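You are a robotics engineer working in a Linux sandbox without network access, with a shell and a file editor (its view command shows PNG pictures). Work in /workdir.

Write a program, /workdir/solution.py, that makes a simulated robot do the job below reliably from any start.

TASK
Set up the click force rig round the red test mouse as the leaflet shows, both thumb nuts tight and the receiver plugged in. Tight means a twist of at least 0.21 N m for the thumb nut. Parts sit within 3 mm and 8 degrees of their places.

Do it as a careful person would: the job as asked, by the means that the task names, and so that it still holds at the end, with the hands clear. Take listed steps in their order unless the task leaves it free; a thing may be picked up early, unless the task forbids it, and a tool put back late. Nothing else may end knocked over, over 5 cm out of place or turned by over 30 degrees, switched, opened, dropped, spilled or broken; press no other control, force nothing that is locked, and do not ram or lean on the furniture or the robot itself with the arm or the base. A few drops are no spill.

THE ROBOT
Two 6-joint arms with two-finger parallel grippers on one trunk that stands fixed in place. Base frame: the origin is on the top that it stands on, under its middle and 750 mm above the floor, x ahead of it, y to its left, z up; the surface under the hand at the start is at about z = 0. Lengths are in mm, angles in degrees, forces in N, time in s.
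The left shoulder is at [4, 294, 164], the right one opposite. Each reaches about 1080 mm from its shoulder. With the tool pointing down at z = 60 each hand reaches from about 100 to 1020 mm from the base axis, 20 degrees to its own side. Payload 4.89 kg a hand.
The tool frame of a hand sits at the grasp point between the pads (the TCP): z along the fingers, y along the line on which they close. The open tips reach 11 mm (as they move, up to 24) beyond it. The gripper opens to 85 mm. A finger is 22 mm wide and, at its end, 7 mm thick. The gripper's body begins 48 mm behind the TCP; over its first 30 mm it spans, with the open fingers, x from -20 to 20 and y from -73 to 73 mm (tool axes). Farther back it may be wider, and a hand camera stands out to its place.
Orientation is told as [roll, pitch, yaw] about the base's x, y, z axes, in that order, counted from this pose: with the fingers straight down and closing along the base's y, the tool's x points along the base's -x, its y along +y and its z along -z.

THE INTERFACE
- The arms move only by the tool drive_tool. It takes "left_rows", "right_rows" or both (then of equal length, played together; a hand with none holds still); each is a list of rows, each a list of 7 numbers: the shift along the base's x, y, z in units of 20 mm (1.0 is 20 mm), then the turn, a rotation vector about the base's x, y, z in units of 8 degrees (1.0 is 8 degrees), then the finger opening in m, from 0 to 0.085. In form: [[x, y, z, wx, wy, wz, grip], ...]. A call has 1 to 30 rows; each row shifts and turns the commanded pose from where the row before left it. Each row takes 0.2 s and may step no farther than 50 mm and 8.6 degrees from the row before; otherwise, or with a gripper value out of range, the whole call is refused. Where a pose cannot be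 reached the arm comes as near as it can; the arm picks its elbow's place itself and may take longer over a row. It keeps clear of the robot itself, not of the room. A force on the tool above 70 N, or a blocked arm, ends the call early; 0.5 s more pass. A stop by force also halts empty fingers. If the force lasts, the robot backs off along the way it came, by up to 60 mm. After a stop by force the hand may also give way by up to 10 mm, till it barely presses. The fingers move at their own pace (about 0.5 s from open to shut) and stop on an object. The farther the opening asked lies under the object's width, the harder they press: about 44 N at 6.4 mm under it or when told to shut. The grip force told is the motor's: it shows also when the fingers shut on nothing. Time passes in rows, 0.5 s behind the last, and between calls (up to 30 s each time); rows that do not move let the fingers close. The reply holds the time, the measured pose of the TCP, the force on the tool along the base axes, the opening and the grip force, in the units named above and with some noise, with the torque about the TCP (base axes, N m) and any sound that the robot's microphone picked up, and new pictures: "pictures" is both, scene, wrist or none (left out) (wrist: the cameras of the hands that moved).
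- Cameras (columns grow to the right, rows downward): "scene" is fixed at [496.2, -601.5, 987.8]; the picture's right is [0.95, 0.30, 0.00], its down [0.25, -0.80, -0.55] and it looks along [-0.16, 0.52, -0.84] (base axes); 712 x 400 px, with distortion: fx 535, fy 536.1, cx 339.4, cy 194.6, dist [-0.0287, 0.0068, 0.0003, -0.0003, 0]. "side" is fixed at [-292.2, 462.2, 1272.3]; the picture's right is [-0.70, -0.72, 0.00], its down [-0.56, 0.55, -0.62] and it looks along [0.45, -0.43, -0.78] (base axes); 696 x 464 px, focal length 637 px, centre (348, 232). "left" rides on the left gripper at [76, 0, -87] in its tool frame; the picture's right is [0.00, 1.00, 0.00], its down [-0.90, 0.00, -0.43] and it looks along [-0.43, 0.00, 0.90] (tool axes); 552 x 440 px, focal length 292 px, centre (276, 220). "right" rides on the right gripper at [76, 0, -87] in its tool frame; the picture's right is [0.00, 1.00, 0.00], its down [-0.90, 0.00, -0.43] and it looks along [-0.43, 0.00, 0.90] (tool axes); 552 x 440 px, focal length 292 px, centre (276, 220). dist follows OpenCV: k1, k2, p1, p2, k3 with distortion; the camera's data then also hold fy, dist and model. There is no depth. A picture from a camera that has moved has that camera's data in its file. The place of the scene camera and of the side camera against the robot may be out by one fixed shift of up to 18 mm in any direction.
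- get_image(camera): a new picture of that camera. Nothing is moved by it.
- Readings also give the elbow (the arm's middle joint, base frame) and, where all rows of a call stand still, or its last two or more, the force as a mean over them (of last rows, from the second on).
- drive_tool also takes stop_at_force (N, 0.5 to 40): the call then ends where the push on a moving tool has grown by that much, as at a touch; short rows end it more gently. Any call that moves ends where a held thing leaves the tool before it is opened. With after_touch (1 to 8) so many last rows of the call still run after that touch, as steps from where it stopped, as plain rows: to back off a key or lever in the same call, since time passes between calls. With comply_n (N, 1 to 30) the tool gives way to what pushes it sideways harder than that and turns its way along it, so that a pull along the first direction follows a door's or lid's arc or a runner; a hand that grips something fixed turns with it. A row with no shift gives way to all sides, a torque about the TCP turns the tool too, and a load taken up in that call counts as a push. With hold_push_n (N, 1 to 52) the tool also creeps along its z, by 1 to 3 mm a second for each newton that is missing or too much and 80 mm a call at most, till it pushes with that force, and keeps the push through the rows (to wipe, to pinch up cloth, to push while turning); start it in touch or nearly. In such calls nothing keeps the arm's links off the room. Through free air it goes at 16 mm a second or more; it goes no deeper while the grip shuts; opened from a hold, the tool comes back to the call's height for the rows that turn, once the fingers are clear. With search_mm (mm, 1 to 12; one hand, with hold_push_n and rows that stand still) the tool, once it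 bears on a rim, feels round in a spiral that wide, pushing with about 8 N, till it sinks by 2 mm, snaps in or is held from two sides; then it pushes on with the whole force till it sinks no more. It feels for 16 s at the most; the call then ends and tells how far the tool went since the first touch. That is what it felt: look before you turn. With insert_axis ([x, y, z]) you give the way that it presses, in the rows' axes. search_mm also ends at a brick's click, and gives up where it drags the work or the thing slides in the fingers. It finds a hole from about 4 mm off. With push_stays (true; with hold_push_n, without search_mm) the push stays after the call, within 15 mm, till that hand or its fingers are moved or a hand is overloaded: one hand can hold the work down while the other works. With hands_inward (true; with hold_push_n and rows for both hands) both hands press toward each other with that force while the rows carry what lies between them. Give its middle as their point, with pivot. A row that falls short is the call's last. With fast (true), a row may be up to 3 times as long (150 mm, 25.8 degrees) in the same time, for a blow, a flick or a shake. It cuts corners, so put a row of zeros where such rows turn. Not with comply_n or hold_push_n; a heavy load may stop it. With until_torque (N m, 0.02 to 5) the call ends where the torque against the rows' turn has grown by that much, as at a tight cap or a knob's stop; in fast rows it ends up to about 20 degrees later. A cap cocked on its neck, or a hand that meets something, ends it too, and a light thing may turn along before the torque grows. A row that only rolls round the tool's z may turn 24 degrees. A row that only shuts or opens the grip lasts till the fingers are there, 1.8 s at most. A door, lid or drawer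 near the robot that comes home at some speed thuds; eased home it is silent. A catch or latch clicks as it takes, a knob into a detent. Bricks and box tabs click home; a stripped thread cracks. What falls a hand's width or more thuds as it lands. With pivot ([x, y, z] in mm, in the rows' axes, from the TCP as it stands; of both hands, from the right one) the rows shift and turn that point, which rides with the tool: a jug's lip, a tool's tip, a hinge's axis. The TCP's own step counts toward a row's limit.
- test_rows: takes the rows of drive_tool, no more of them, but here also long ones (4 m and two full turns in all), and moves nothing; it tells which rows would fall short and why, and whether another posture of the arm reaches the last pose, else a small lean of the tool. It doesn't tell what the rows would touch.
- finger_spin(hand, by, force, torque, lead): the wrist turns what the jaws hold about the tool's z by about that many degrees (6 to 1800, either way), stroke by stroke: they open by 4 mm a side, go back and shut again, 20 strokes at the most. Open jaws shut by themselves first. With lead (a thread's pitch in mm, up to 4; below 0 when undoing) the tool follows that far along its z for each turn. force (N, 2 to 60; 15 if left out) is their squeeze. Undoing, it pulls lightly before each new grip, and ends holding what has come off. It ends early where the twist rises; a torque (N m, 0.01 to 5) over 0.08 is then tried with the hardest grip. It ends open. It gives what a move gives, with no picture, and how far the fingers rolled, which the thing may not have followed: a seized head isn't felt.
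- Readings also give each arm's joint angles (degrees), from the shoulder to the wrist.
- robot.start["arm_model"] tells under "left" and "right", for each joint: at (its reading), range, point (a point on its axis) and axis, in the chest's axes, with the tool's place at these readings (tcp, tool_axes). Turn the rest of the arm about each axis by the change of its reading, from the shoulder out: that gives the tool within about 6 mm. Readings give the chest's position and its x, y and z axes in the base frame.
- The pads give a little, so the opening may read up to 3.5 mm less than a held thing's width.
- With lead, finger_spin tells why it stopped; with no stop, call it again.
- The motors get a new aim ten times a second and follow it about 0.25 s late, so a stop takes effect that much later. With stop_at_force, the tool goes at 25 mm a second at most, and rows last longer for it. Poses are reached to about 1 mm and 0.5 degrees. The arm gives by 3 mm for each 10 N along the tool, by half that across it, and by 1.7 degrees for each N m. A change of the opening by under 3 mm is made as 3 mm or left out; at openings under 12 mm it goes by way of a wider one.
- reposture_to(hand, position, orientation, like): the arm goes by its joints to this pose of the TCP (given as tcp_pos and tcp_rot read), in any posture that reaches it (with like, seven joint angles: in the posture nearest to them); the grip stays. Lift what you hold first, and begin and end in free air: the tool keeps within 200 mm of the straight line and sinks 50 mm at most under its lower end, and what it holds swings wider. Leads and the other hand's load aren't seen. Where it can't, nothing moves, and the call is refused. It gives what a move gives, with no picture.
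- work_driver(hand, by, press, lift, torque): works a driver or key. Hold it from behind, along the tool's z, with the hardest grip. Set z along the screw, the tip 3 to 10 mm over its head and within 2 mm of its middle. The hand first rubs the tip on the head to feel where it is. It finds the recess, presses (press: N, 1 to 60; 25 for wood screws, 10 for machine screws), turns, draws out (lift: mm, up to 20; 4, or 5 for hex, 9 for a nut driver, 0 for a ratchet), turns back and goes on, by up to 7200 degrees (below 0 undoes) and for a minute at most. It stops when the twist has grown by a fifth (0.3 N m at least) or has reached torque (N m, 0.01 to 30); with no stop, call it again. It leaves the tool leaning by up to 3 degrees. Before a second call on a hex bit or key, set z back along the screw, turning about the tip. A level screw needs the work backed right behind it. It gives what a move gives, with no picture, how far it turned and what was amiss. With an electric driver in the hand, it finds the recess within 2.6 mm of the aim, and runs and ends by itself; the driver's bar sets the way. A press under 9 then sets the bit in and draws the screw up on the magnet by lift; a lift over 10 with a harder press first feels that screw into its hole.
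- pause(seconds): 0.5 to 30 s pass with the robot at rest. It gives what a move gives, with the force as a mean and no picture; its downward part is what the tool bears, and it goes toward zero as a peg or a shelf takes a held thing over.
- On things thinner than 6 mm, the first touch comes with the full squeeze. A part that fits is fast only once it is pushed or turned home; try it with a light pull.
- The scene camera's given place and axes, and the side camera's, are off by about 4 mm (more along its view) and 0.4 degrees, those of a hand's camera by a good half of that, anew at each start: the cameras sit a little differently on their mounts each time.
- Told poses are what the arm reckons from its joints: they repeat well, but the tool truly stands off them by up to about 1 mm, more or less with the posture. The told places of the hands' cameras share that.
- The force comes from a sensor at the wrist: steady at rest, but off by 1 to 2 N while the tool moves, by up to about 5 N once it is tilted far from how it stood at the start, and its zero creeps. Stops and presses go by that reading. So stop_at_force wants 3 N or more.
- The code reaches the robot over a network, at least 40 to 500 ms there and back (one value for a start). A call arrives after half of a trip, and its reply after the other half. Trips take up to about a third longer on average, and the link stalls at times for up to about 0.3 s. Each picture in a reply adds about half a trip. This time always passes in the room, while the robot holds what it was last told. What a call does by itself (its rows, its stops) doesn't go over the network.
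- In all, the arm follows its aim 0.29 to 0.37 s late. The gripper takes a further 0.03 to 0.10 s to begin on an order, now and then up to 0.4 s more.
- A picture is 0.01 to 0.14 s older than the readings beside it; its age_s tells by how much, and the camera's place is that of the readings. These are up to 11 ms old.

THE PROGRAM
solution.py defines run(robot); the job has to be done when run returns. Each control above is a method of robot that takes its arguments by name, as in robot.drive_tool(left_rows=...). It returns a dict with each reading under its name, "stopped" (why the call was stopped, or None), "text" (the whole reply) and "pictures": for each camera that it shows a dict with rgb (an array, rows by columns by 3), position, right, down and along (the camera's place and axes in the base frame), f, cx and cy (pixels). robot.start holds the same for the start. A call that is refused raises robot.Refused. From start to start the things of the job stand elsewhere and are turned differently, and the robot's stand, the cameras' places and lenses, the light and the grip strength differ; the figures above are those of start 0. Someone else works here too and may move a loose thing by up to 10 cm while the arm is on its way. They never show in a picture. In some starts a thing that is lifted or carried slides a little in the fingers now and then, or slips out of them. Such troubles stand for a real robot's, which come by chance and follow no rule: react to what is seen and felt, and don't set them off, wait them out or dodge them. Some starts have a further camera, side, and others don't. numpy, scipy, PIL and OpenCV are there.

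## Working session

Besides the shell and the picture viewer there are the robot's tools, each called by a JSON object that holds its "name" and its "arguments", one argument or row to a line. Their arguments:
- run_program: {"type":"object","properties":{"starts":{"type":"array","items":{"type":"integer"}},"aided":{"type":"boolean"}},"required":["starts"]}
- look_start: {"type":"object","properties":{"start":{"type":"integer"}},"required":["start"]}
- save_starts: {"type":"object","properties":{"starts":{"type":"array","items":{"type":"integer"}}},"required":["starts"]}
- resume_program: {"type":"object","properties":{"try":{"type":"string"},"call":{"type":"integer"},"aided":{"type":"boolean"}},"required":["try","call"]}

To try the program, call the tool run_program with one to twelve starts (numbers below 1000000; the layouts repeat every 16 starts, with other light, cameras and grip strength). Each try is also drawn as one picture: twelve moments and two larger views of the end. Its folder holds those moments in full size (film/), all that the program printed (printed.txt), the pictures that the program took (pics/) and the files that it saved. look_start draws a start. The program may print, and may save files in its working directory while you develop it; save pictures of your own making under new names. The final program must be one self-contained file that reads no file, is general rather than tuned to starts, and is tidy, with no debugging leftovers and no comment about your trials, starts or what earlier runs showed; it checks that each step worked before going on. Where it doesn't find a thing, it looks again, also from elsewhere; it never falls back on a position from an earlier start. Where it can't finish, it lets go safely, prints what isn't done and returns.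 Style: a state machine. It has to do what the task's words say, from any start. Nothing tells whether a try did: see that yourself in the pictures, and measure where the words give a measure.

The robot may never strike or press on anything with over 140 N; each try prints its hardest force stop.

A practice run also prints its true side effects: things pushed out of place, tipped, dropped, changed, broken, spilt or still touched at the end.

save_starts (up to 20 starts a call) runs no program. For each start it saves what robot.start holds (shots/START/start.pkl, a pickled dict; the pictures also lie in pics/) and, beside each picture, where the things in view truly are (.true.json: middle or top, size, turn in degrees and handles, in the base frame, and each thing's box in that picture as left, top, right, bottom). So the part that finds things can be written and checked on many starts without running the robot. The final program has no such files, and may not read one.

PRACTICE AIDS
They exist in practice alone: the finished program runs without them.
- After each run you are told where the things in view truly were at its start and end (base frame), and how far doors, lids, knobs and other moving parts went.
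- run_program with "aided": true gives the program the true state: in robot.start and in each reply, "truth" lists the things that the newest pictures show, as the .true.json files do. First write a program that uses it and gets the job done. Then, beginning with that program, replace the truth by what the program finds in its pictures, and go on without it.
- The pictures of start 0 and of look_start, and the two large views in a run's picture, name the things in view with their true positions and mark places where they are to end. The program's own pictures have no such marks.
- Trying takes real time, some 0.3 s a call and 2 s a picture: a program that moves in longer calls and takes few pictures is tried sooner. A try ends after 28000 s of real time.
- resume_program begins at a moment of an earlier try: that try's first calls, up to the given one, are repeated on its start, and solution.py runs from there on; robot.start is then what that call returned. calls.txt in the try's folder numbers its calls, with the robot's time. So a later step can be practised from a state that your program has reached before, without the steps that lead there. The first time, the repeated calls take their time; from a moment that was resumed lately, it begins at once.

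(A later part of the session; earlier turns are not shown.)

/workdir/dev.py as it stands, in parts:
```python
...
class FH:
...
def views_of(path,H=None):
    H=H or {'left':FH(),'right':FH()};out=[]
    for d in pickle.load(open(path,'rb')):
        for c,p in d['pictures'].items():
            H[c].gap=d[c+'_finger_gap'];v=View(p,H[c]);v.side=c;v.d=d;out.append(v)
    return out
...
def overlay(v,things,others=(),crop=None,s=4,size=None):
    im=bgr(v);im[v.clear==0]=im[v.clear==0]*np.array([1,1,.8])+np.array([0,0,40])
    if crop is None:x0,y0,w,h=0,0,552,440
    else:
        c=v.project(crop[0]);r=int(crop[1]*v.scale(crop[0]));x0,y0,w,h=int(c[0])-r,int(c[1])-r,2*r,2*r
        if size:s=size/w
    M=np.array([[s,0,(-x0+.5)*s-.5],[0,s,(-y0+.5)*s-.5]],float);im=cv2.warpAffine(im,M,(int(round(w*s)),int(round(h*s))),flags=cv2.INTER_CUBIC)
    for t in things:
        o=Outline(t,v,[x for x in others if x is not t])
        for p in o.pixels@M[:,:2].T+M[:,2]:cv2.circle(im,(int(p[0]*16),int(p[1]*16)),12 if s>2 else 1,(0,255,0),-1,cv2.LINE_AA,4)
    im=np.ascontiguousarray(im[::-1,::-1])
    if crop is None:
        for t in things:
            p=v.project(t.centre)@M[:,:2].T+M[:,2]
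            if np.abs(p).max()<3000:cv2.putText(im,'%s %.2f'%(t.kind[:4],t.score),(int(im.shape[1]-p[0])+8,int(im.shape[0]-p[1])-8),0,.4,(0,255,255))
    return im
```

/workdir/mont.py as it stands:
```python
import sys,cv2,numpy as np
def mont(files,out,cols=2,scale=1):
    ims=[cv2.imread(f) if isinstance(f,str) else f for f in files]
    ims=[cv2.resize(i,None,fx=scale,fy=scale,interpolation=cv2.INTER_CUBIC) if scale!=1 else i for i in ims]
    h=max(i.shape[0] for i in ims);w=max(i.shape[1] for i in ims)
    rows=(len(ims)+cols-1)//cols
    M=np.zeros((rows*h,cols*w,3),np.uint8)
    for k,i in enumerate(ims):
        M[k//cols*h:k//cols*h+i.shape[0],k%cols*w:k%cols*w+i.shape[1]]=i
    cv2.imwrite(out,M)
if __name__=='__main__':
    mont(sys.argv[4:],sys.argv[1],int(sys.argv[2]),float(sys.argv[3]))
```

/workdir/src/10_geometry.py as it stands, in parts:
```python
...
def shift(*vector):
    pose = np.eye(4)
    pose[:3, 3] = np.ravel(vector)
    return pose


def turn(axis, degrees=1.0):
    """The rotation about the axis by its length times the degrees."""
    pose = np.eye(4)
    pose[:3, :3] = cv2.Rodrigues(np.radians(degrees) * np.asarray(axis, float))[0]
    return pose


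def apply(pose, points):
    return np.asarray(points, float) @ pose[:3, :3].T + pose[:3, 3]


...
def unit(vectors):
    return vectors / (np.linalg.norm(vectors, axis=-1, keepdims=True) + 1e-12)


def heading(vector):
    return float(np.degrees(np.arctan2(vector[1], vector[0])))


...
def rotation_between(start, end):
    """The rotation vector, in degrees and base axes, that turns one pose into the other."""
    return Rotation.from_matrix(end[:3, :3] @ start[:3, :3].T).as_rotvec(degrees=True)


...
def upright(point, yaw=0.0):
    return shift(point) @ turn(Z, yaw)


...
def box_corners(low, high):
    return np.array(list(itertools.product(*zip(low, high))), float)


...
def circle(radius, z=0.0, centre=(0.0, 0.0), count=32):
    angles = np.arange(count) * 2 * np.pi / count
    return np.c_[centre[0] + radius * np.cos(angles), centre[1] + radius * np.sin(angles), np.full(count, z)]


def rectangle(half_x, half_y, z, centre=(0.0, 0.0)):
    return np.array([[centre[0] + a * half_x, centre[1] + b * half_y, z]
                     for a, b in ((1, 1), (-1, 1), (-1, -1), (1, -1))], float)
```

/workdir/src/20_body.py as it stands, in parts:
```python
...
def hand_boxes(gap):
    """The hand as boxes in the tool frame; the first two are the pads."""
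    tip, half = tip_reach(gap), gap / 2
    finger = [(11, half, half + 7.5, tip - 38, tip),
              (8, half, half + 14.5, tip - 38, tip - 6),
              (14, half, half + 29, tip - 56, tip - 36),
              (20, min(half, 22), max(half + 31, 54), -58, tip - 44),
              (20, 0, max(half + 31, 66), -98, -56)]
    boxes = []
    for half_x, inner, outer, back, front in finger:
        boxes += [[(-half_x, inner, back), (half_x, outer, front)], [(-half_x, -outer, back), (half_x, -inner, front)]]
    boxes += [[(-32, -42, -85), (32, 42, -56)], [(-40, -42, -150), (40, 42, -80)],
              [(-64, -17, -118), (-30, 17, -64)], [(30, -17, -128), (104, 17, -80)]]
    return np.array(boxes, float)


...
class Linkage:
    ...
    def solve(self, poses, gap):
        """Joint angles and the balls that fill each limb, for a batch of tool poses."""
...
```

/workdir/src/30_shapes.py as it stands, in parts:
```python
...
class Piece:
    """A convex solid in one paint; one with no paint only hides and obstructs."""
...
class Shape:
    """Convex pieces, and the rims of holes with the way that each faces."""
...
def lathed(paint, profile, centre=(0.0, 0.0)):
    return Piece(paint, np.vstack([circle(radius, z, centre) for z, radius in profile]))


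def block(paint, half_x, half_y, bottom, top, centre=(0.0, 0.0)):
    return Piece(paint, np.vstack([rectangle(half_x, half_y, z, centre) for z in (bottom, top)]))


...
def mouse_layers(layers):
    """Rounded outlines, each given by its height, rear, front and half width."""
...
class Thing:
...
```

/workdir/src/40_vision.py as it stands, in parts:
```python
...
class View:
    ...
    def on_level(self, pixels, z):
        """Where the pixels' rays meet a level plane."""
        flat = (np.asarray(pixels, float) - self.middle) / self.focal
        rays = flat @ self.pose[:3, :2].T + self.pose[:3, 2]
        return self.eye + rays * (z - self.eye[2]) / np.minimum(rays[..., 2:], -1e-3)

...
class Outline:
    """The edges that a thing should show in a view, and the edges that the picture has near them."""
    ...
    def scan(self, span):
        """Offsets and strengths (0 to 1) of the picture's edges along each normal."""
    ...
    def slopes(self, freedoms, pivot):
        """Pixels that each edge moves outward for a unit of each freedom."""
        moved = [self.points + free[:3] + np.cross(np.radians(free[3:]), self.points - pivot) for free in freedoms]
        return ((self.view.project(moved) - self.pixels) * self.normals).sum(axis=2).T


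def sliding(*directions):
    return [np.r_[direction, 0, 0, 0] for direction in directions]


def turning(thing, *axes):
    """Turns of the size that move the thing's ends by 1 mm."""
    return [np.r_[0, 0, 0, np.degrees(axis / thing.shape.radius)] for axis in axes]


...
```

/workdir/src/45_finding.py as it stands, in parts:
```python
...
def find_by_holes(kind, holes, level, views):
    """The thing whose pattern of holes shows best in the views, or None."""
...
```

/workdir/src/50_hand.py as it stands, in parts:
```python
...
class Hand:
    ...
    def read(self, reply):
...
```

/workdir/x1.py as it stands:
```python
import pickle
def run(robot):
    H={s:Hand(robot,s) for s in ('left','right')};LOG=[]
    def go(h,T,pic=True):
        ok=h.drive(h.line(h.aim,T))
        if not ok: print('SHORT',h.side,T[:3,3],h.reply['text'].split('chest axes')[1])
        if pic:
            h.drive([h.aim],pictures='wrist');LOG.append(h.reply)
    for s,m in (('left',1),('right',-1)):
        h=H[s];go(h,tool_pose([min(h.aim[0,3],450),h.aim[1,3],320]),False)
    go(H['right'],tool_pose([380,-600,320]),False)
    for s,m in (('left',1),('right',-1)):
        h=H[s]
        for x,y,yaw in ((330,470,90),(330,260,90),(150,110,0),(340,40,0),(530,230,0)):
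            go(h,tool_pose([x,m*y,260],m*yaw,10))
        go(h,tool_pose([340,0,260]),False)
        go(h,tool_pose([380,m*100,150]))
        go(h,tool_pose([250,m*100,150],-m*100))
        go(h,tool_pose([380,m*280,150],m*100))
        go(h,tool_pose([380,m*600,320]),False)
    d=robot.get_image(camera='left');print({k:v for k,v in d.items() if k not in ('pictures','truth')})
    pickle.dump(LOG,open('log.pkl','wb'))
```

View /workdir/v/a.png

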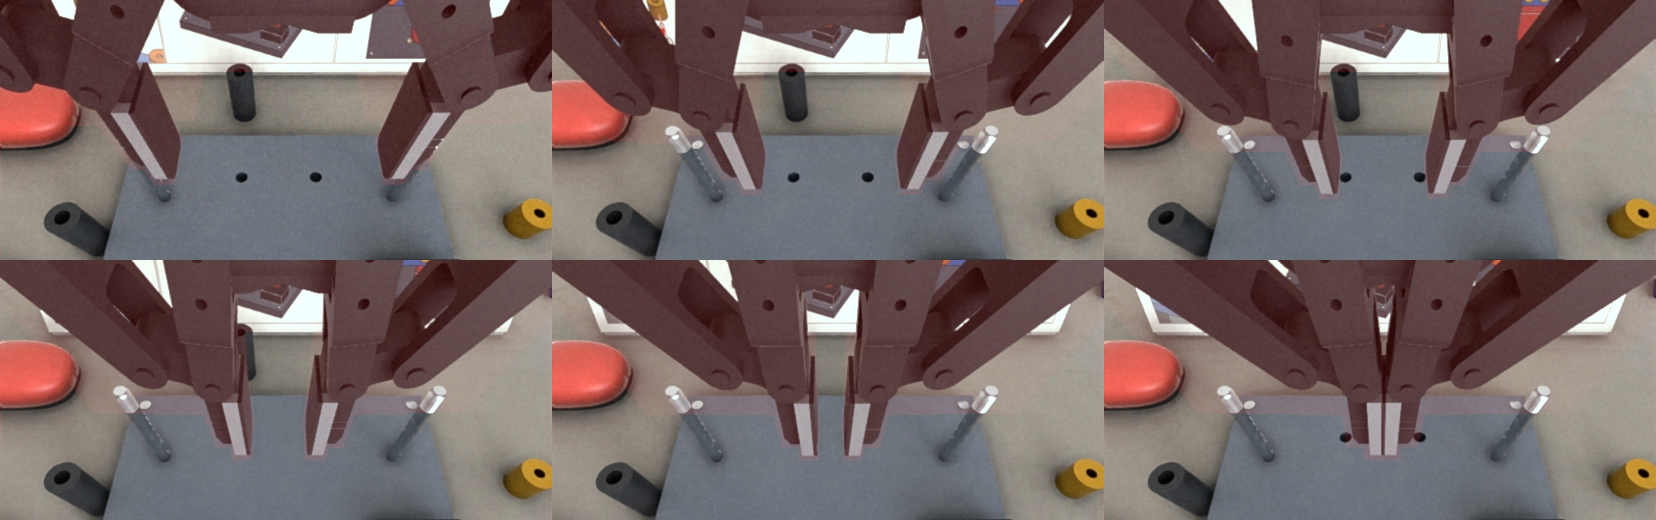

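```bash
cd /workdir; python3 - <<'E'
s=open('src/20_body.py').read()
a=s.index("              (14, half, half + 29");b=s.index("    boxes = []")
s=s[:a]+"""              (13.5, half, half + 22, tip - 56, tip - 38),
              (13.5, half, max(half + 31, 44), -58, tip - 45),
              (20, min(half, 22), half + 16, -60, tip - 58),
              (14, 0, max(half + 31, 66), -98, -56)]
"""+s[b:]
open('src/20_body.py','w').write(s)
E
cat >> dev.py <<'E'
def fitdims(kind,build,p0,items,free,iters=(4,3,2,1.5,1,1),prior=0.3):
    """items: list of (Thing,[views],others)"""
    p=np.array(p0,float);sk=Piece.skin;Piece.skin=lambda s:s.points
    for tol in iters:
        SHAPES[kind]=build(p);data=[];sc=[]
        for th,vs,oth in items:
            f=fit(th,vs,free(th),tol if tol>1 else 0,oth);th.pose=f.pose;sc.append(f.score);D=[]
            for v in vs:
                o=Outline(th,v,oth)
                if len(o.points)<8:continue
                off,st=o.scan(3*tol);pull=st*np.exp(-.5*(off/tol)**2);e=o.pixels+o.normals*off[np.arange(len(pull)),pull.argmax(1),None]
                D.append((v,o,e,pull.max(1)))
            data.append(D)
        def res(q):
            SHAPES[kind]=build(q);R=[]
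            for (th,vs,oth),D in zip(items,data):
                r=[];J=[]
                for v,o,e,w in D:
                    n=Outline(th,v,oth);d,j=cKDTree(np.c_[n.pixels,n.normals*3]).query(np.c_[o.pixels,o.normals*3])
                    r.append(((e-n.pixels[j])*n.normals[j]).sum(1)*w);J.append(o.slopes(np.array(free(th)),th.centre)*w[:,None])
                if not r:continue
                r=np.concatenate(r);J=np.vstack(J);R.append(r-J@np.linalg.lstsq(J,r,rcond=1e-3)[0])
            return np.concatenate(R)
        r0=res(p);Jm=np.array([np.clip((res(p+.1*e)-res(p-.1*e))/.2,-6,6) for e in np.eye(len(p))]).T
        p=p-np.linalg.solve(Jm.T@Jm+prior*10*np.eye(len(p)),Jm.T@r0)
    SHAPES[kind]=build(p);Piece.skin=sk;print(kind,p.round(2).tolist(),'score',np.mean(sc).round(2),'rms',r0.std().round(3));return p
E
cat > m8.py <<'E'
exec(open('dev.py').read())
H={'left':FH(),'right':FH()};H['left'].mount_error=np.load('k2.npy')
A=views_of('runs/004_start2/log.pkl',H);B=views_of('runs/003_start2/log.pkl',H)
def plate(p):
    return Shape([block("slate", p[0], p[1], 0, PLATE_TOP), block("black", p[2], p[3], PLATE_TOP, p[4], (p[5], p[6]))]
                   + [lathed(None, [(PLATE_TOP, 4), (66, 4)], (p[7],s*p[8])) for s in (1,-1)]
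                   + [lathed("steel", [(66, 4), (76, 4), (p[9], 3)], (p[7],s*p[8])) for s in (1,-1)]
                   + [lathed("white", [(PLATE_TOP, p[10]), (PLATE_TOP + p[11], p[10])], at) for at in rectangle(p[12], p[13], 0)],
                   [(circle(p[14], PLATE_TOP, at), Z) for at in [(p[15],p[16]),(p[15],-p[16]),(p[17],p[18]),(p[17],-p[18])]]
                   + [(rectangle(p[19], p[20], p[4], (p[21],p[22])), Z)])
p0=[80,110,18,23,32,-43,-78,25,78,79,4,1,70,100,4.2,41.27,26.45,-48.07,27.85,2.6,6.35,-38,-78]
it=[(Thing('plate',upright([311.1,-30,.25])),vs,[]) for vs in (A[:5],A[5:9],[A[9],A[10],A[11]])]
fitdims('plate',plate,p0,it,lambda t:sliding(X,Y,Z)+turning(t,X,Y,Z),iters=(1.5,1,1));print([(i[0].pose[:3,3],rotation_between(np.eye(4),i[0].pose)) for i in it])
fr=lambda t:sliding(X,Y)+turning(t,Z)
def rack(p):return Shape([block("black",p[0],p[1],0,p[2])],[(circle(r,p[2],(a[0]/25*p[3],a[1]/60*p[4])),Z) for a,r in zip(RACK_HOLES,(p[5],p[5],p[6],p[6])+(p[7],)*4)])
ra=find_by_holes('rack',RACK_HOLES,20,[B[15]]) or Thing('rack',upright([235,220,0]))
fitdims('rack',rack,[45,85,20,25,60,6.3,3.3,4.3],[(ra,[B[15],A[16],A[4],B[17],B[22],B[16]],[])],fr);print(ra.pose[:3,3])
re_=Thing('receiver',upright([194,-165.5,9],16));ho=Thing('holder',upright([194,-165.5,0],16))
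vs=[B[20],A[13],A[0],A[12],A[14],A[8],A[10]]
fitdims('holder',lambda p:Shape([block("black",p[0],p[1],0,p[2])]),[19,24,20],[(ho,vs,[re_])],fr);print(ho.pose[:3,3],heading(ho.pose[:3,0]))
fitdims('receiver',lambda p:Shape([Piece('red',np.vstack([rectangle(p[0],p[1],z) for z in (11,p[2]-1)]+[rectangle(p[0]-1,p[1]-1,p[2])]))]),[4,8,33],[(re_,vs,[ho])],fr);print(re_.pose[:3,3],heading(re_.pose[:3,0]))
mo=Thing('mouse',upright([412.9,186.7,0],92));vm=[B[21],A[15],A[4],A[16],B[0],B[13],B[9],A[3],A[5],B[8]]
def mouse(p):return Shape([Piece("red",mouse_layers([(p[0],p[1],p[2],p[3]),(12,p[4],p[5],p[6]),(18,p[7],p[8],p[9]),(24,p[10],p[11],p[12]),(29,p[13],p[14],p[15]),(32,p[16],p[17],p[18])]))])
fitdims('mouse',mouse,[5,-50,50,28,-50,50,28,-48.5,47,27,-43,36,23,-32,18,15,-16,0,5],[(mo,vm,[])],fr,prior=.6);print(mo.pose[:3,3],heading(mo.pose[:3,0]))
mont([overlay(v,[mo],crop=(mo.centre,65),size=330) for v in vm[:5]]+[overlay(v,[ra],crop=(ra.centre,105),size=330) for v in [B[15],A[16]]]+[overlay(v,[ho,re_],[ho,re_],crop=(ho.centre,40),size=330) for v in vs[:3]],'v/a.png',5)
E
sed -i 's/12 if s>2 else 1,/12,/' dev.py; python3 m8.py
```

```text
plate [80.38, 109.49, 17.83, 22.86, 31.88, -42.69, -77.81, 25.14, 77.84, 78.83, 3.96, 0.4, 70.05, 100.09, 4.16, 41.41, 26.37, -47.67, 27.81, 2.47, 6.24, -37.89, -77.91] score 0.66 rms 0.249
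[(array([310.75, -29.9 ,   0.93]), array([-0.03, -0.14, -0.03])), (array([311.02, -29.87,   1.02]), array([-0.04, -0.2 , -0.03])), (array([310.73, -29.97,   0.78]), array([-0.01, -0.02, -0.03]))]
rack [45.19, 85.0, 20.06, 23.63, 59.98, 6.27, 3.27, 3.35] score 0.66 rms 0.313
[236.4  220.27   0.  ]
holder [19.81, 24.64, 20.58] score 0.76 rms 0.226
[ 193.95 -165.63    0.  ] 16.540697666168885
receiver [3.35, 7.57, 34.32] score 0.76 rms 0.292
[ 193.9 -165.5    9. ] 17.423804544779482
mouse [6.26, -50.08, 50.59, 27.97, -50.53, 50.54, 29.0, -50.15, 49.01, 29.01, -44.89, 36.94, 25.62, -32.1, 18.25, 16.73, -16.0, 0.0, 5.0] score 0.67 rms 0.314
[413.07 187.74   0.  ] 90.96384627324073
```

View /workdir/v/a.png

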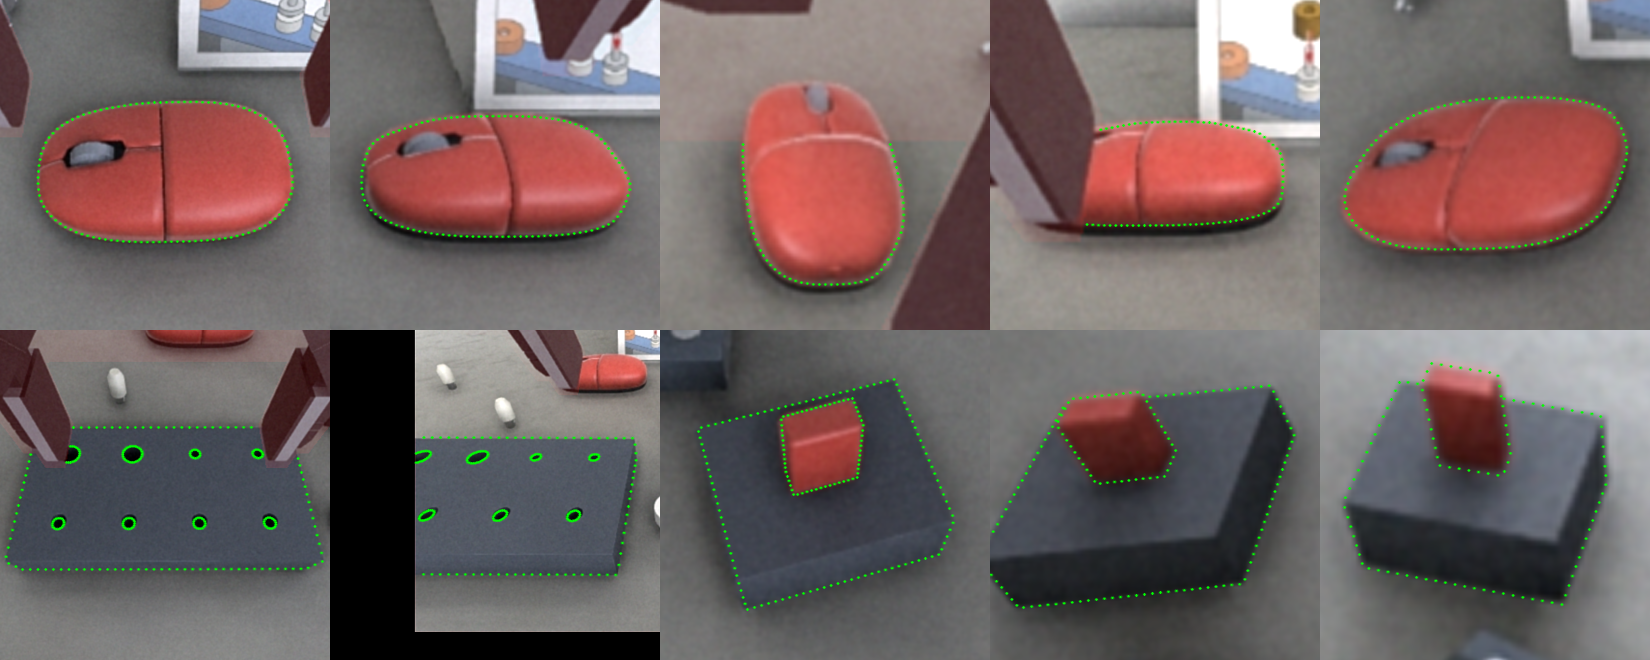

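```bash
cd /workdir; cat > m9.py <<'E'
exec(open('dev.py').read())
H={'left':FH(),'right':FH()};H['left'].mount_error=np.load('k2.npy')+[0,0,.5,0,0,0]
A=views_of('runs/004_start2/log.pkl',H);B=views_of('runs/003_start2/log.pkl',H)
fr=lambda t:sliding(X,Y)+turning(t,Z)
def rack(p):return Shape([block("black",p[0],p[1],0,p[2])],[(circle(r,p[2],(p[3] if a[0]>0 else p[8],a[1]/60*p[4])),Z) for a,r in zip(RACK_HOLES,(p[5],p[5],p[6],p[6])+(p[7],)*4)])
ra=Thing('rack',upright([236,220,0]))
fitdims('rack',rack,[45,85,20,22,60,6.3,3.3,4.3,-22],[(ra,[B[15],A[16],A[4],B[17],B[22],B[16]],[])],fr,iters=(2,1,1));print(ra.pose[:3,3])
mo=Thing('mouse',upright([412.9,186.7,0],92));vm=[B[21],A[15],A[4],A[16],B[0],B[13],B[9],A[3],A[5],B[8]]
def ml(layers,pf,pr,taper):
    along, across = circle(1.0, count=48)[:, :2].T
    power = 2 / np.where(along > 0, pf, pr)
    along, across = np.sign(along) * np.abs(along) ** power, np.sign(across) * np.abs(across) ** power
    return np.vstack([np.c_[(front + rear + along * (front - rear)) / 2, across * half*(1-taper*along), np.full(48, z)] for z, rear, front, half in layers])
def mouse(p):return Shape([Piece("red",ml([(p[0],p[1],p[2],p[3]),(12,-p[4],p[4],p[6]),(18,p[7],p[8],p[9]),(24,p[10],p[11],p[12]),(29,p[13],p[14],p[15]),(32,p[16],p[17],p[18])],p[19]/10,p[20]/10,p[5]/30))])
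fitdims('mouse',mouse,[6,-50,50,28,50,0,28,-48.5,47,27.5,-45,36,25,-35,18,17,-20,0,6,28,30],[(mo,vm,[])],fr,prior=.3,iters=(3,3,2,2,1.5,1.5,1,1));print(mo.pose[:3,3],heading(mo.pose[:3,0]))
def leaf(p):return Shape([Piece("white", apply(shift(0,0,p[0])@turn(Y,-p[1]/3), box_corners((0, -p[2], -3), (p[3], p[2], 0))))])
def tri(*obs):
    M=np.zeros((3,3));b=np.zeros(3)
    for v,x,y in obs:
        r=unit(v.on_level([551-x,439-y],-100)-v.eye) if 0 else unit(v.pose[:3,:3]@np.r_[(np.array([551-x,439-y])-v.middle)/v.focal,1]);m=np.eye(3)-np.outer(r,r);M+=m;b+=m@v.eye
    return np.linalg.solve(M,b)
print('low',tri((B[0],127,297),(B[1],163,399),(B[9],153,254)),tri((B[0],426,297),(B[4],393,398)),'mid',tri((B[0],122,163),(B[1],158,164)))
print('pole',tri((A[13],312,170),(A[14],346,165)),tri((A[13],323,0),(A[14],360,8)),'foot top',tri((A[13],306,232),(A[14],300,240)))
L=views_of('runs/006_start16/log.pkl')
mont([overlay(v,[],s=1) for v in (L[4],L[12],L[1],L[9],L[15],L[8])],'v/a.png',3)
E
python3 m9.py
```

```text
rack [44.99, 84.98, 19.82, 24.05, 59.95, 6.25, 3.2, 4.31, -21.88] score 0.81 rms 0.238
[236.2  220.15   0.  ]
mouse [6.17, -50.07, 49.81, 27.73, 50.35, 0.73, 27.69, -49.54, 48.83, 28.7, -44.3, 38.03, 25.33, -34.33, 18.63, 17.02, -20.0, 0.0, 6.0, 29.35, 29.93] score 0.71 rms 0.281
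[413.14 187.38   0.  ] 91.42737481034106
low [473.17 179.93   4.32] [ 474.45 -241.75    2.27] mid [567.11 172.79 161.66]
pole [-21.68   4.37  95.78] [-29.78  -0.18 243.96] foot top [27.36  3.92 30.43]
```

View /workdir/v/a.png

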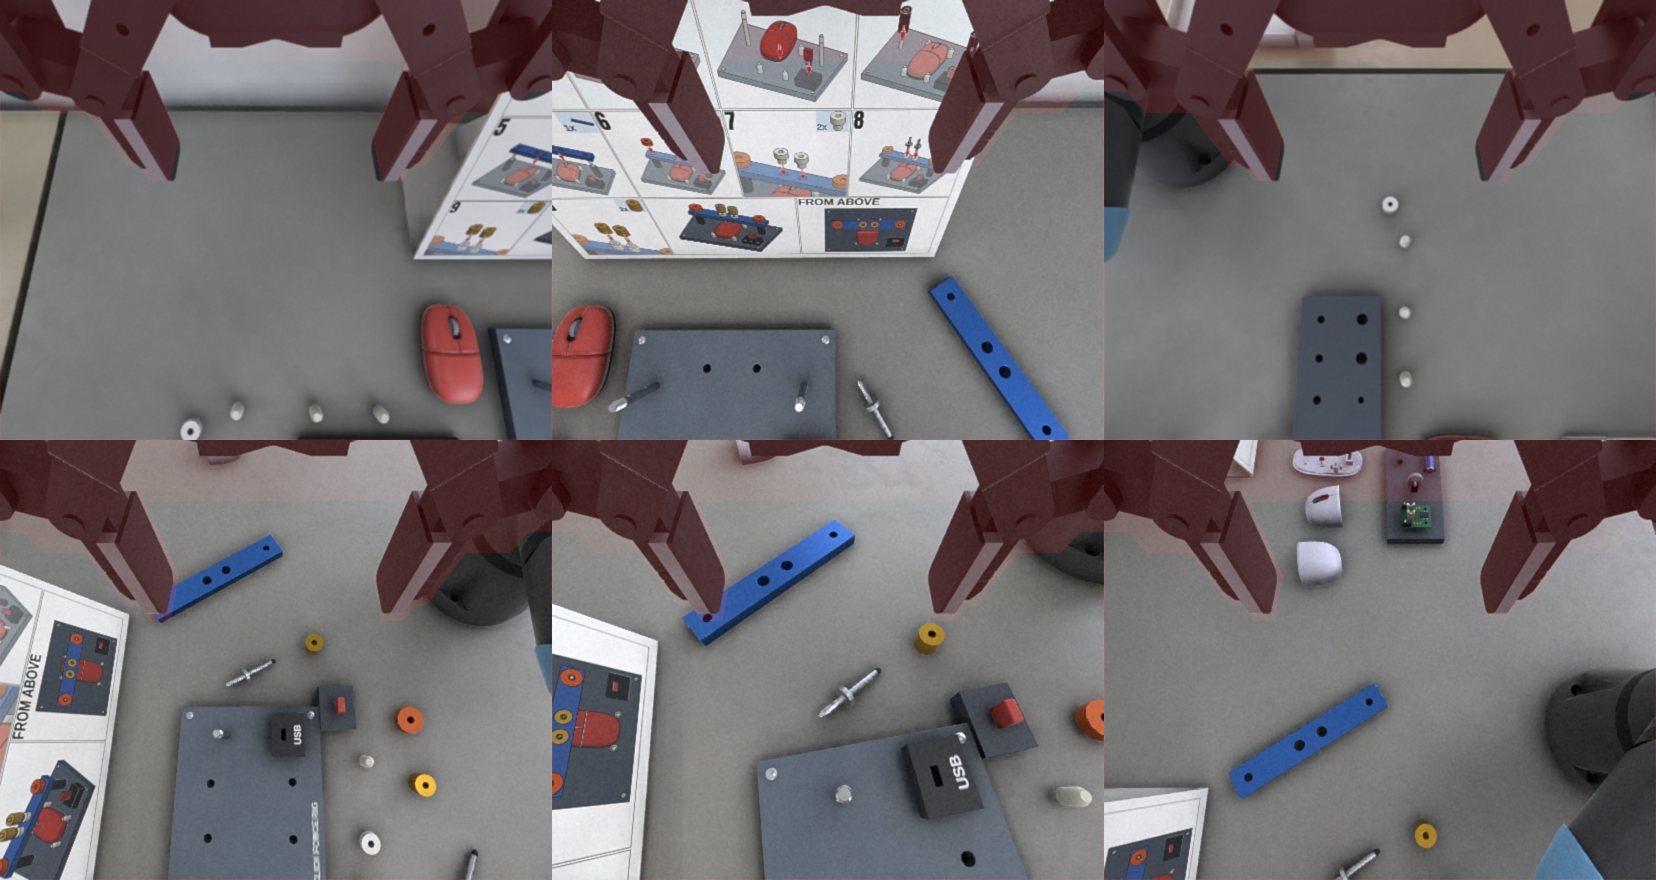

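```bash
cd /workdir && ls -la . src runs && wc -l src/*.py dev.py x1.py && cat src/10_geometry.py src/20_body.py
```

```text
.:
total 100
drwxr-xr-x  8 agent agent  4096 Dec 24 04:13 .
drwxr-xr-x 22 root  root   4096 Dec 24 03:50 ..
-rw-r--r--  1 agent agent  3245 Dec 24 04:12 dev.py
-rw-r--r--  1 agent agent   176 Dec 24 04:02 k2.npy
-rw-r--r--  1 agent agent   631 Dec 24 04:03 m2.py
-rw-r--r--  1 agent agent  2024 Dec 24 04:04 m3.py
-rw-r--r--  1 agent agent  1025 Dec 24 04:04 m4.py
-rw-r--r--  1 agent agent  1678 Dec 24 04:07 m5.py
-rw-r--r--  1 agent agent  1189 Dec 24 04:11 m6.py
-rw-r--r--  1 agent agent   880 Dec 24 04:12 m7.py
-rw-r--r--  1 agent agent  2776 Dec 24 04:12 m8.py
-rw-r--r--  1 agent agent  2273 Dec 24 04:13 m9.py
-rw-r--r--  1 agent agent  2655 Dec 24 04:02 meas.py
-rw-r--r--  1 agent agent   604 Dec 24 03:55 mont.py
drwxr-xr-x  2 agent agent  4096 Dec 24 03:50 pics
drwxr-xr-x 12 agent agent  4096 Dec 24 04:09 runs
drwxr-xr-x 18 agent agent  4096 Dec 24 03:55 shots
-rw-r--r--  1 agent agent 11431 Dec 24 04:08 solution.py
drwxr-xr-x  2 agent agent  4096 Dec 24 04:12 src
drwxr-xr-x  3 agent agent  4096 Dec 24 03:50 start0
drwxr-xr-x  2 agent agent  4096 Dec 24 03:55 v
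-rw-r--r--  1 agent agent  1053 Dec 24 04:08 x1.py
-rw-r--r--  1 agent agent  1785 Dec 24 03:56 xlib.py

runs:
total 48
drwxr-xr-x 12 agent agent 4096 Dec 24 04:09 .
drwxr-xr-x  8 agent agent 4096 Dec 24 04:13 ..
drwxr-xr-x  3 agent agent 4096 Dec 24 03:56 002_start2
drwxr-xr-x  4 agent agent 4096 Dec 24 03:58 003_start2
drwxr-xr-x  4 agent agent 4096 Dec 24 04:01 004_start2
drwxr-xr-x  4 agent agent 4096 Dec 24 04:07 005_start2
drwxr-xr-x  4 agent agent 4096 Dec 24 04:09 006_start16
drwxr-xr-x  4 agent agent 4096 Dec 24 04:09 006_start19
drwxr-xr-x  4 agent agent 4096 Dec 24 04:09 006_start22
drwxr-xr-x  4 agent agent 4096 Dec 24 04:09 006_start26
drwxr-xr-x  4 agent agent 4096 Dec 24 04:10 006_start27
drwxr-xr-x  4 agent agent 4096 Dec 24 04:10 006_start28

src:
total 48
drwxr-xr-x 2 agent agent  4096 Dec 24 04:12 .
drwxr-xr-x 8 agent agent  4096 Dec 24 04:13 ..
-rw-r--r-- 1 agent agent  2789 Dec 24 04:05 10_geometry.py
-rw-r--r-- 1 agent agent  4918 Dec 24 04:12 20_body.py
-rw-r--r-- 1 agent agent  6773 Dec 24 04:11 30_shapes.py
-rw-r--r-- 1 agent agent 10473 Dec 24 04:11 40_vision.py
-rw-r--r-- 1 agent agent  3423 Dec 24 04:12 45_finding.py
-rw-r--r-- 1 agent agent  2727 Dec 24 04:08 50_hand.py
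   97 src/10_geometry.py
   89 src/20_body.py
  132 src/30_shapes.py
  201 src/40_vision.py
   62 src/45_finding.py
   56 src/50_hand.py
   56 dev.py
   22 x1.py
  715 total
"""Sets up the click force rig round the red test mouse, in the order of its leaflet.

Lengths are in mm, angles in degrees, forces in N. A pose is a 4 x 4 matrix in the base frame.
"""
import itertools
from dataclasses import dataclass, field

import cv2
import numpy as np
from scipy.optimize import least_squares
from scipy.spatial import ConvexHull, cKDTree
from scipy.spatial.transform import Rotation

# ---------------------------------------------------------------------------- geometry

X, Y, Z = np.eye(3)


class Trouble(Exception):
    """A step did not work out as planned."""


def shift(*vector):
    pose = np.eye(4)
    pose[:3, 3] = np.ravel(vector)
    return pose


def turn(axis, degrees=1.0):
    """The rotation about the axis by its length times the degrees."""
    pose = np.eye(4)
    pose[:3, :3] = cv2.Rodrigues(np.radians(degrees) * np.asarray(axis, float))[0]
    return pose


def apply(pose, points):
    return np.asarray(points, float) @ pose[:3, :3].T + pose[:3, 3]


def inverse(pose):
    return np.linalg.inv(pose)


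def unit(vectors):
    return vectors / (np.linalg.norm(vectors, axis=-1, keepdims=True) + 1e-12)


def heading(vector):
    return float(np.degrees(np.arctan2(vector[1], vector[0])))


def wrapped(degrees, period=360.0):
    return (degrees + period / 2) % period - period / 2


def rotation_between(start, end):
    """The rotation vector, in degrees and base axes, that turns one pose into the other."""
    return Rotation.from_matrix(end[:3, :3] @ start[:3, :3].T).as_rotvec(degrees=True)


def distance(first, second):
    return float(np.linalg.norm(first[:3, 3] - second[:3, 3]))


def raised(pose, height):
    return shift(0, 0, height) @ pose


def upright(point, yaw=0.0):
    return shift(point) @ turn(Z, yaw)


def tool_pose(point, yaw=0.0, lean=0.0):
    """The tool pointing down; a positive lean raises its camera's side."""
    return upright(point, yaw) @ turn(Y, 180.0 + lean)


def box_corners(low, high):
    return np.array(list(itertools.product(*zip(low, high))), float)


def box_distance(points, boxes):
    """Signed distances, points by boxes; a box is its lowest and its highest corner."""
    over = np.maximum(boxes[:, 0] - points[..., None, :], points[..., None, :] - boxes[:, 1])
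    return np.linalg.norm(np.maximum(over, 0), axis=-1) + np.minimum(over.max(axis=-1), 0)


def circle(radius, z=0.0, centre=(0.0, 0.0), count=32):
    angles = np.arange(count) * 2 * np.pi / count
    return np.c_[centre[0] + radius * np.cos(angles), centre[1] + radius * np.sin(angles), np.full(count, z)]


def rectangle(half_x, half_y, z, centre=(0.0, 0.0)):
    return np.array([[centre[0] + a * half_x, centre[1] + b * half_y, z]
                     for a, b in ((1, 1), (-1, 1), (-1, -1), (1, -1))], float)


# ---------------------------------------------------------------------------- the robot's body

CAMERA_MOUNT = shift(75.7, 0, -87.3) @ turn(Y, -25.55) @ turn(Z, 90)
WIDE_OPEN = 85.0


def tip_reach(gap):
    """How far the finger tips, which swing on links, reach beyond the TCP."""
    return float(np.sqrt(57.15 ** 2 - (gap / 2 - 5.6) ** 2)) - 32.75


def hand_boxes(gap):
    """The hand as boxes in the tool frame; the first two are the pads."""
    tip, half = tip_reach(gap), gap / 2
    finger = [(11, half, half + 7.5, tip - 38, tip),
              (8, half, half + 14.5, tip - 38, tip - 6),
              (13.5, half, half + 22, tip - 56, tip - 38),
              (13.5, half, max(half + 31, 44), -58, tip - 45),
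              (20, min(half, 22), half + 16, -60, tip - 58),
              (14, 0, max(half + 31, 66), -98, -56)]
    boxes = []
    for half_x, inner, outer, back, front in finger:
        boxes += [[(-half_x, inner, back), (half_x, outer, front)], [(-half_x, -outer, back), (half_x, -inner, front)]]
    boxes += [[(-32, -42, -85), (32, 42, -56)], [(-40, -42, -150), (40, 42, -80)],
              [(-64, -17, -118), (-30, 17, -64)], [(30, -17, -128), (104, 17, -80)]]
    return np.array(boxes, float)


def beads(start, end, radius, count):
    """Balls (x, y, z, radius) in a row, for a batch of poses."""
    share = np.linspace(0, 1, count)[:, None]
    centres = start[..., None, :] * (1 - share) + end[..., None, :] * share
    return np.concatenate([centres, np.full(centres.shape[:-1] + (1,), float(radius))], axis=-1)


def ball_gap(first, second):
    """The least gap between two sets of balls, for each pose of the batch."""
    apart = np.linalg.norm(first[..., :, None, :3] - second[..., None, :, :3], axis=-1)
    return (apart - first[..., :, None, 3] - second[..., None, :, 3]).min(axis=(-1, -2))


class Linkage:
    """An arm's kinematics in its working posture, elbow up and wrist ahead."""
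    UPPER, FORE, SIDESTEP, WRIST, TOOL = 425.0, 392.0, 134.0, 100.0, 242.0

    def __init__(self, model, chest):
        self.foot = np.add(chest, model["point"][0])
        self.sense = float(np.sign(model["axis"][0][2]))
        self.limits = np.delete(np.array(model["range"]), 2, axis=0)

    def solve(self, poses, gap):
        """Joint angles and the balls that fill each limb, for a batch of tool poses."""
        tcp, across, closing, along = (poses[:, :3, k] for k in (3, 0, 1, 2))
        knuckle = tcp - self.TOOL * along
        flat = knuckle - self.foot
        radius = np.maximum(np.hypot(flat[:, 0], flat[:, 1]), self.SIDESTEP)
        swing = np.arctan2(flat[:, 1], flat[:, 0]) - self.sense * np.arcsin(self.SIDESTEP / radius)
        ahead = np.c_[np.cos(swing), np.sin(swing), 0 * swing]
        aside = self.sense * np.cross(Z, ahead)
        wrist_axis = self.sense * unit(np.cross(along, aside))
        wrist = knuckle - self.WRIST * wrist_axis
        out, up = ((wrist - self.foot) * ahead).sum(1), wrist[:, 2] - self.foot[2]
        cosine = (out ** 2 + up ** 2 - self.UPPER ** 2 - self.FORE ** 2) / (2 * self.UPPER * self.FORE)
        bend = np.arccos(np.clip(cosine, -1, 1))
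        lift = np.arctan2(out, up) - np.arctan2(self.FORE * np.sin(bend), self.UPPER + self.FORE * np.cos(bend))
        nod = lift + bend + np.arctan2(wrist_axis[:, 2], (wrist_axis * ahead).sum(1))
        cant = np.arccos(np.clip((along * aside).sum(1), -1, 1))
        roll = self.sense * np.arctan2((wrist_axis * closing).sum(1), -(wrist_axis * across).sum(1))
        joints = np.degrees(np.c_[self.sense * swing, lift, bend, nod, cant, roll])

        foot = self.foot + 0 * tcp
        elbow = foot + self.UPPER * (np.sin(lift)[:, None] * ahead + np.cos(lift)[:, None] * Z)
        spread = (gap / 2 + 8) * closing
        limbs = {
            "shoulder": [beads(foot - 130 * Z, foot + 20 * Z, 62, 5), beads(foot + 40 * aside, foot + 158 * aside, 60, 4)],
            "upper": [beads(foot + 138 * aside, elbow + 138 * aside, 50, 11),
                      beads(elbow + 27 * aside, elbow + 147 * aside, 56, 3)],
            "fore": [beads(elbow + 7 * aside, wrist - 127 * aside, 40, 11)],
            "wrist": [beads(wrist - 147 * aside, wrist, 40, 5), beads(wrist - 10 * wrist_axis, knuckle, 40, 4),
                      beads(knuckle - 20 * along, knuckle + 80 * along, 40, 4)],
            "hand": [beads(tcp - 140 * along, tcp - 90 * along, 42, 3),
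                     beads(tcp - 105 * along + 84 * across, tcp - 90 * along - 46 * across, 26, 2),
                     beads(tcp - 72 * along - 46 * closing, tcp - 72 * along + 46 * closing, 26, 2),
                     beads(tcp - 32 * along + spread + 8 * closing, tcp + 10 * along + spread, 15, 3),
                     beads(tcp - 32 * along - spread - 8 * closing, tcp + 10 * along - spread, 15, 3)],
        }
        return joints, {name: np.concatenate(rows, axis=1) for name, rows in limbs.items()}
```

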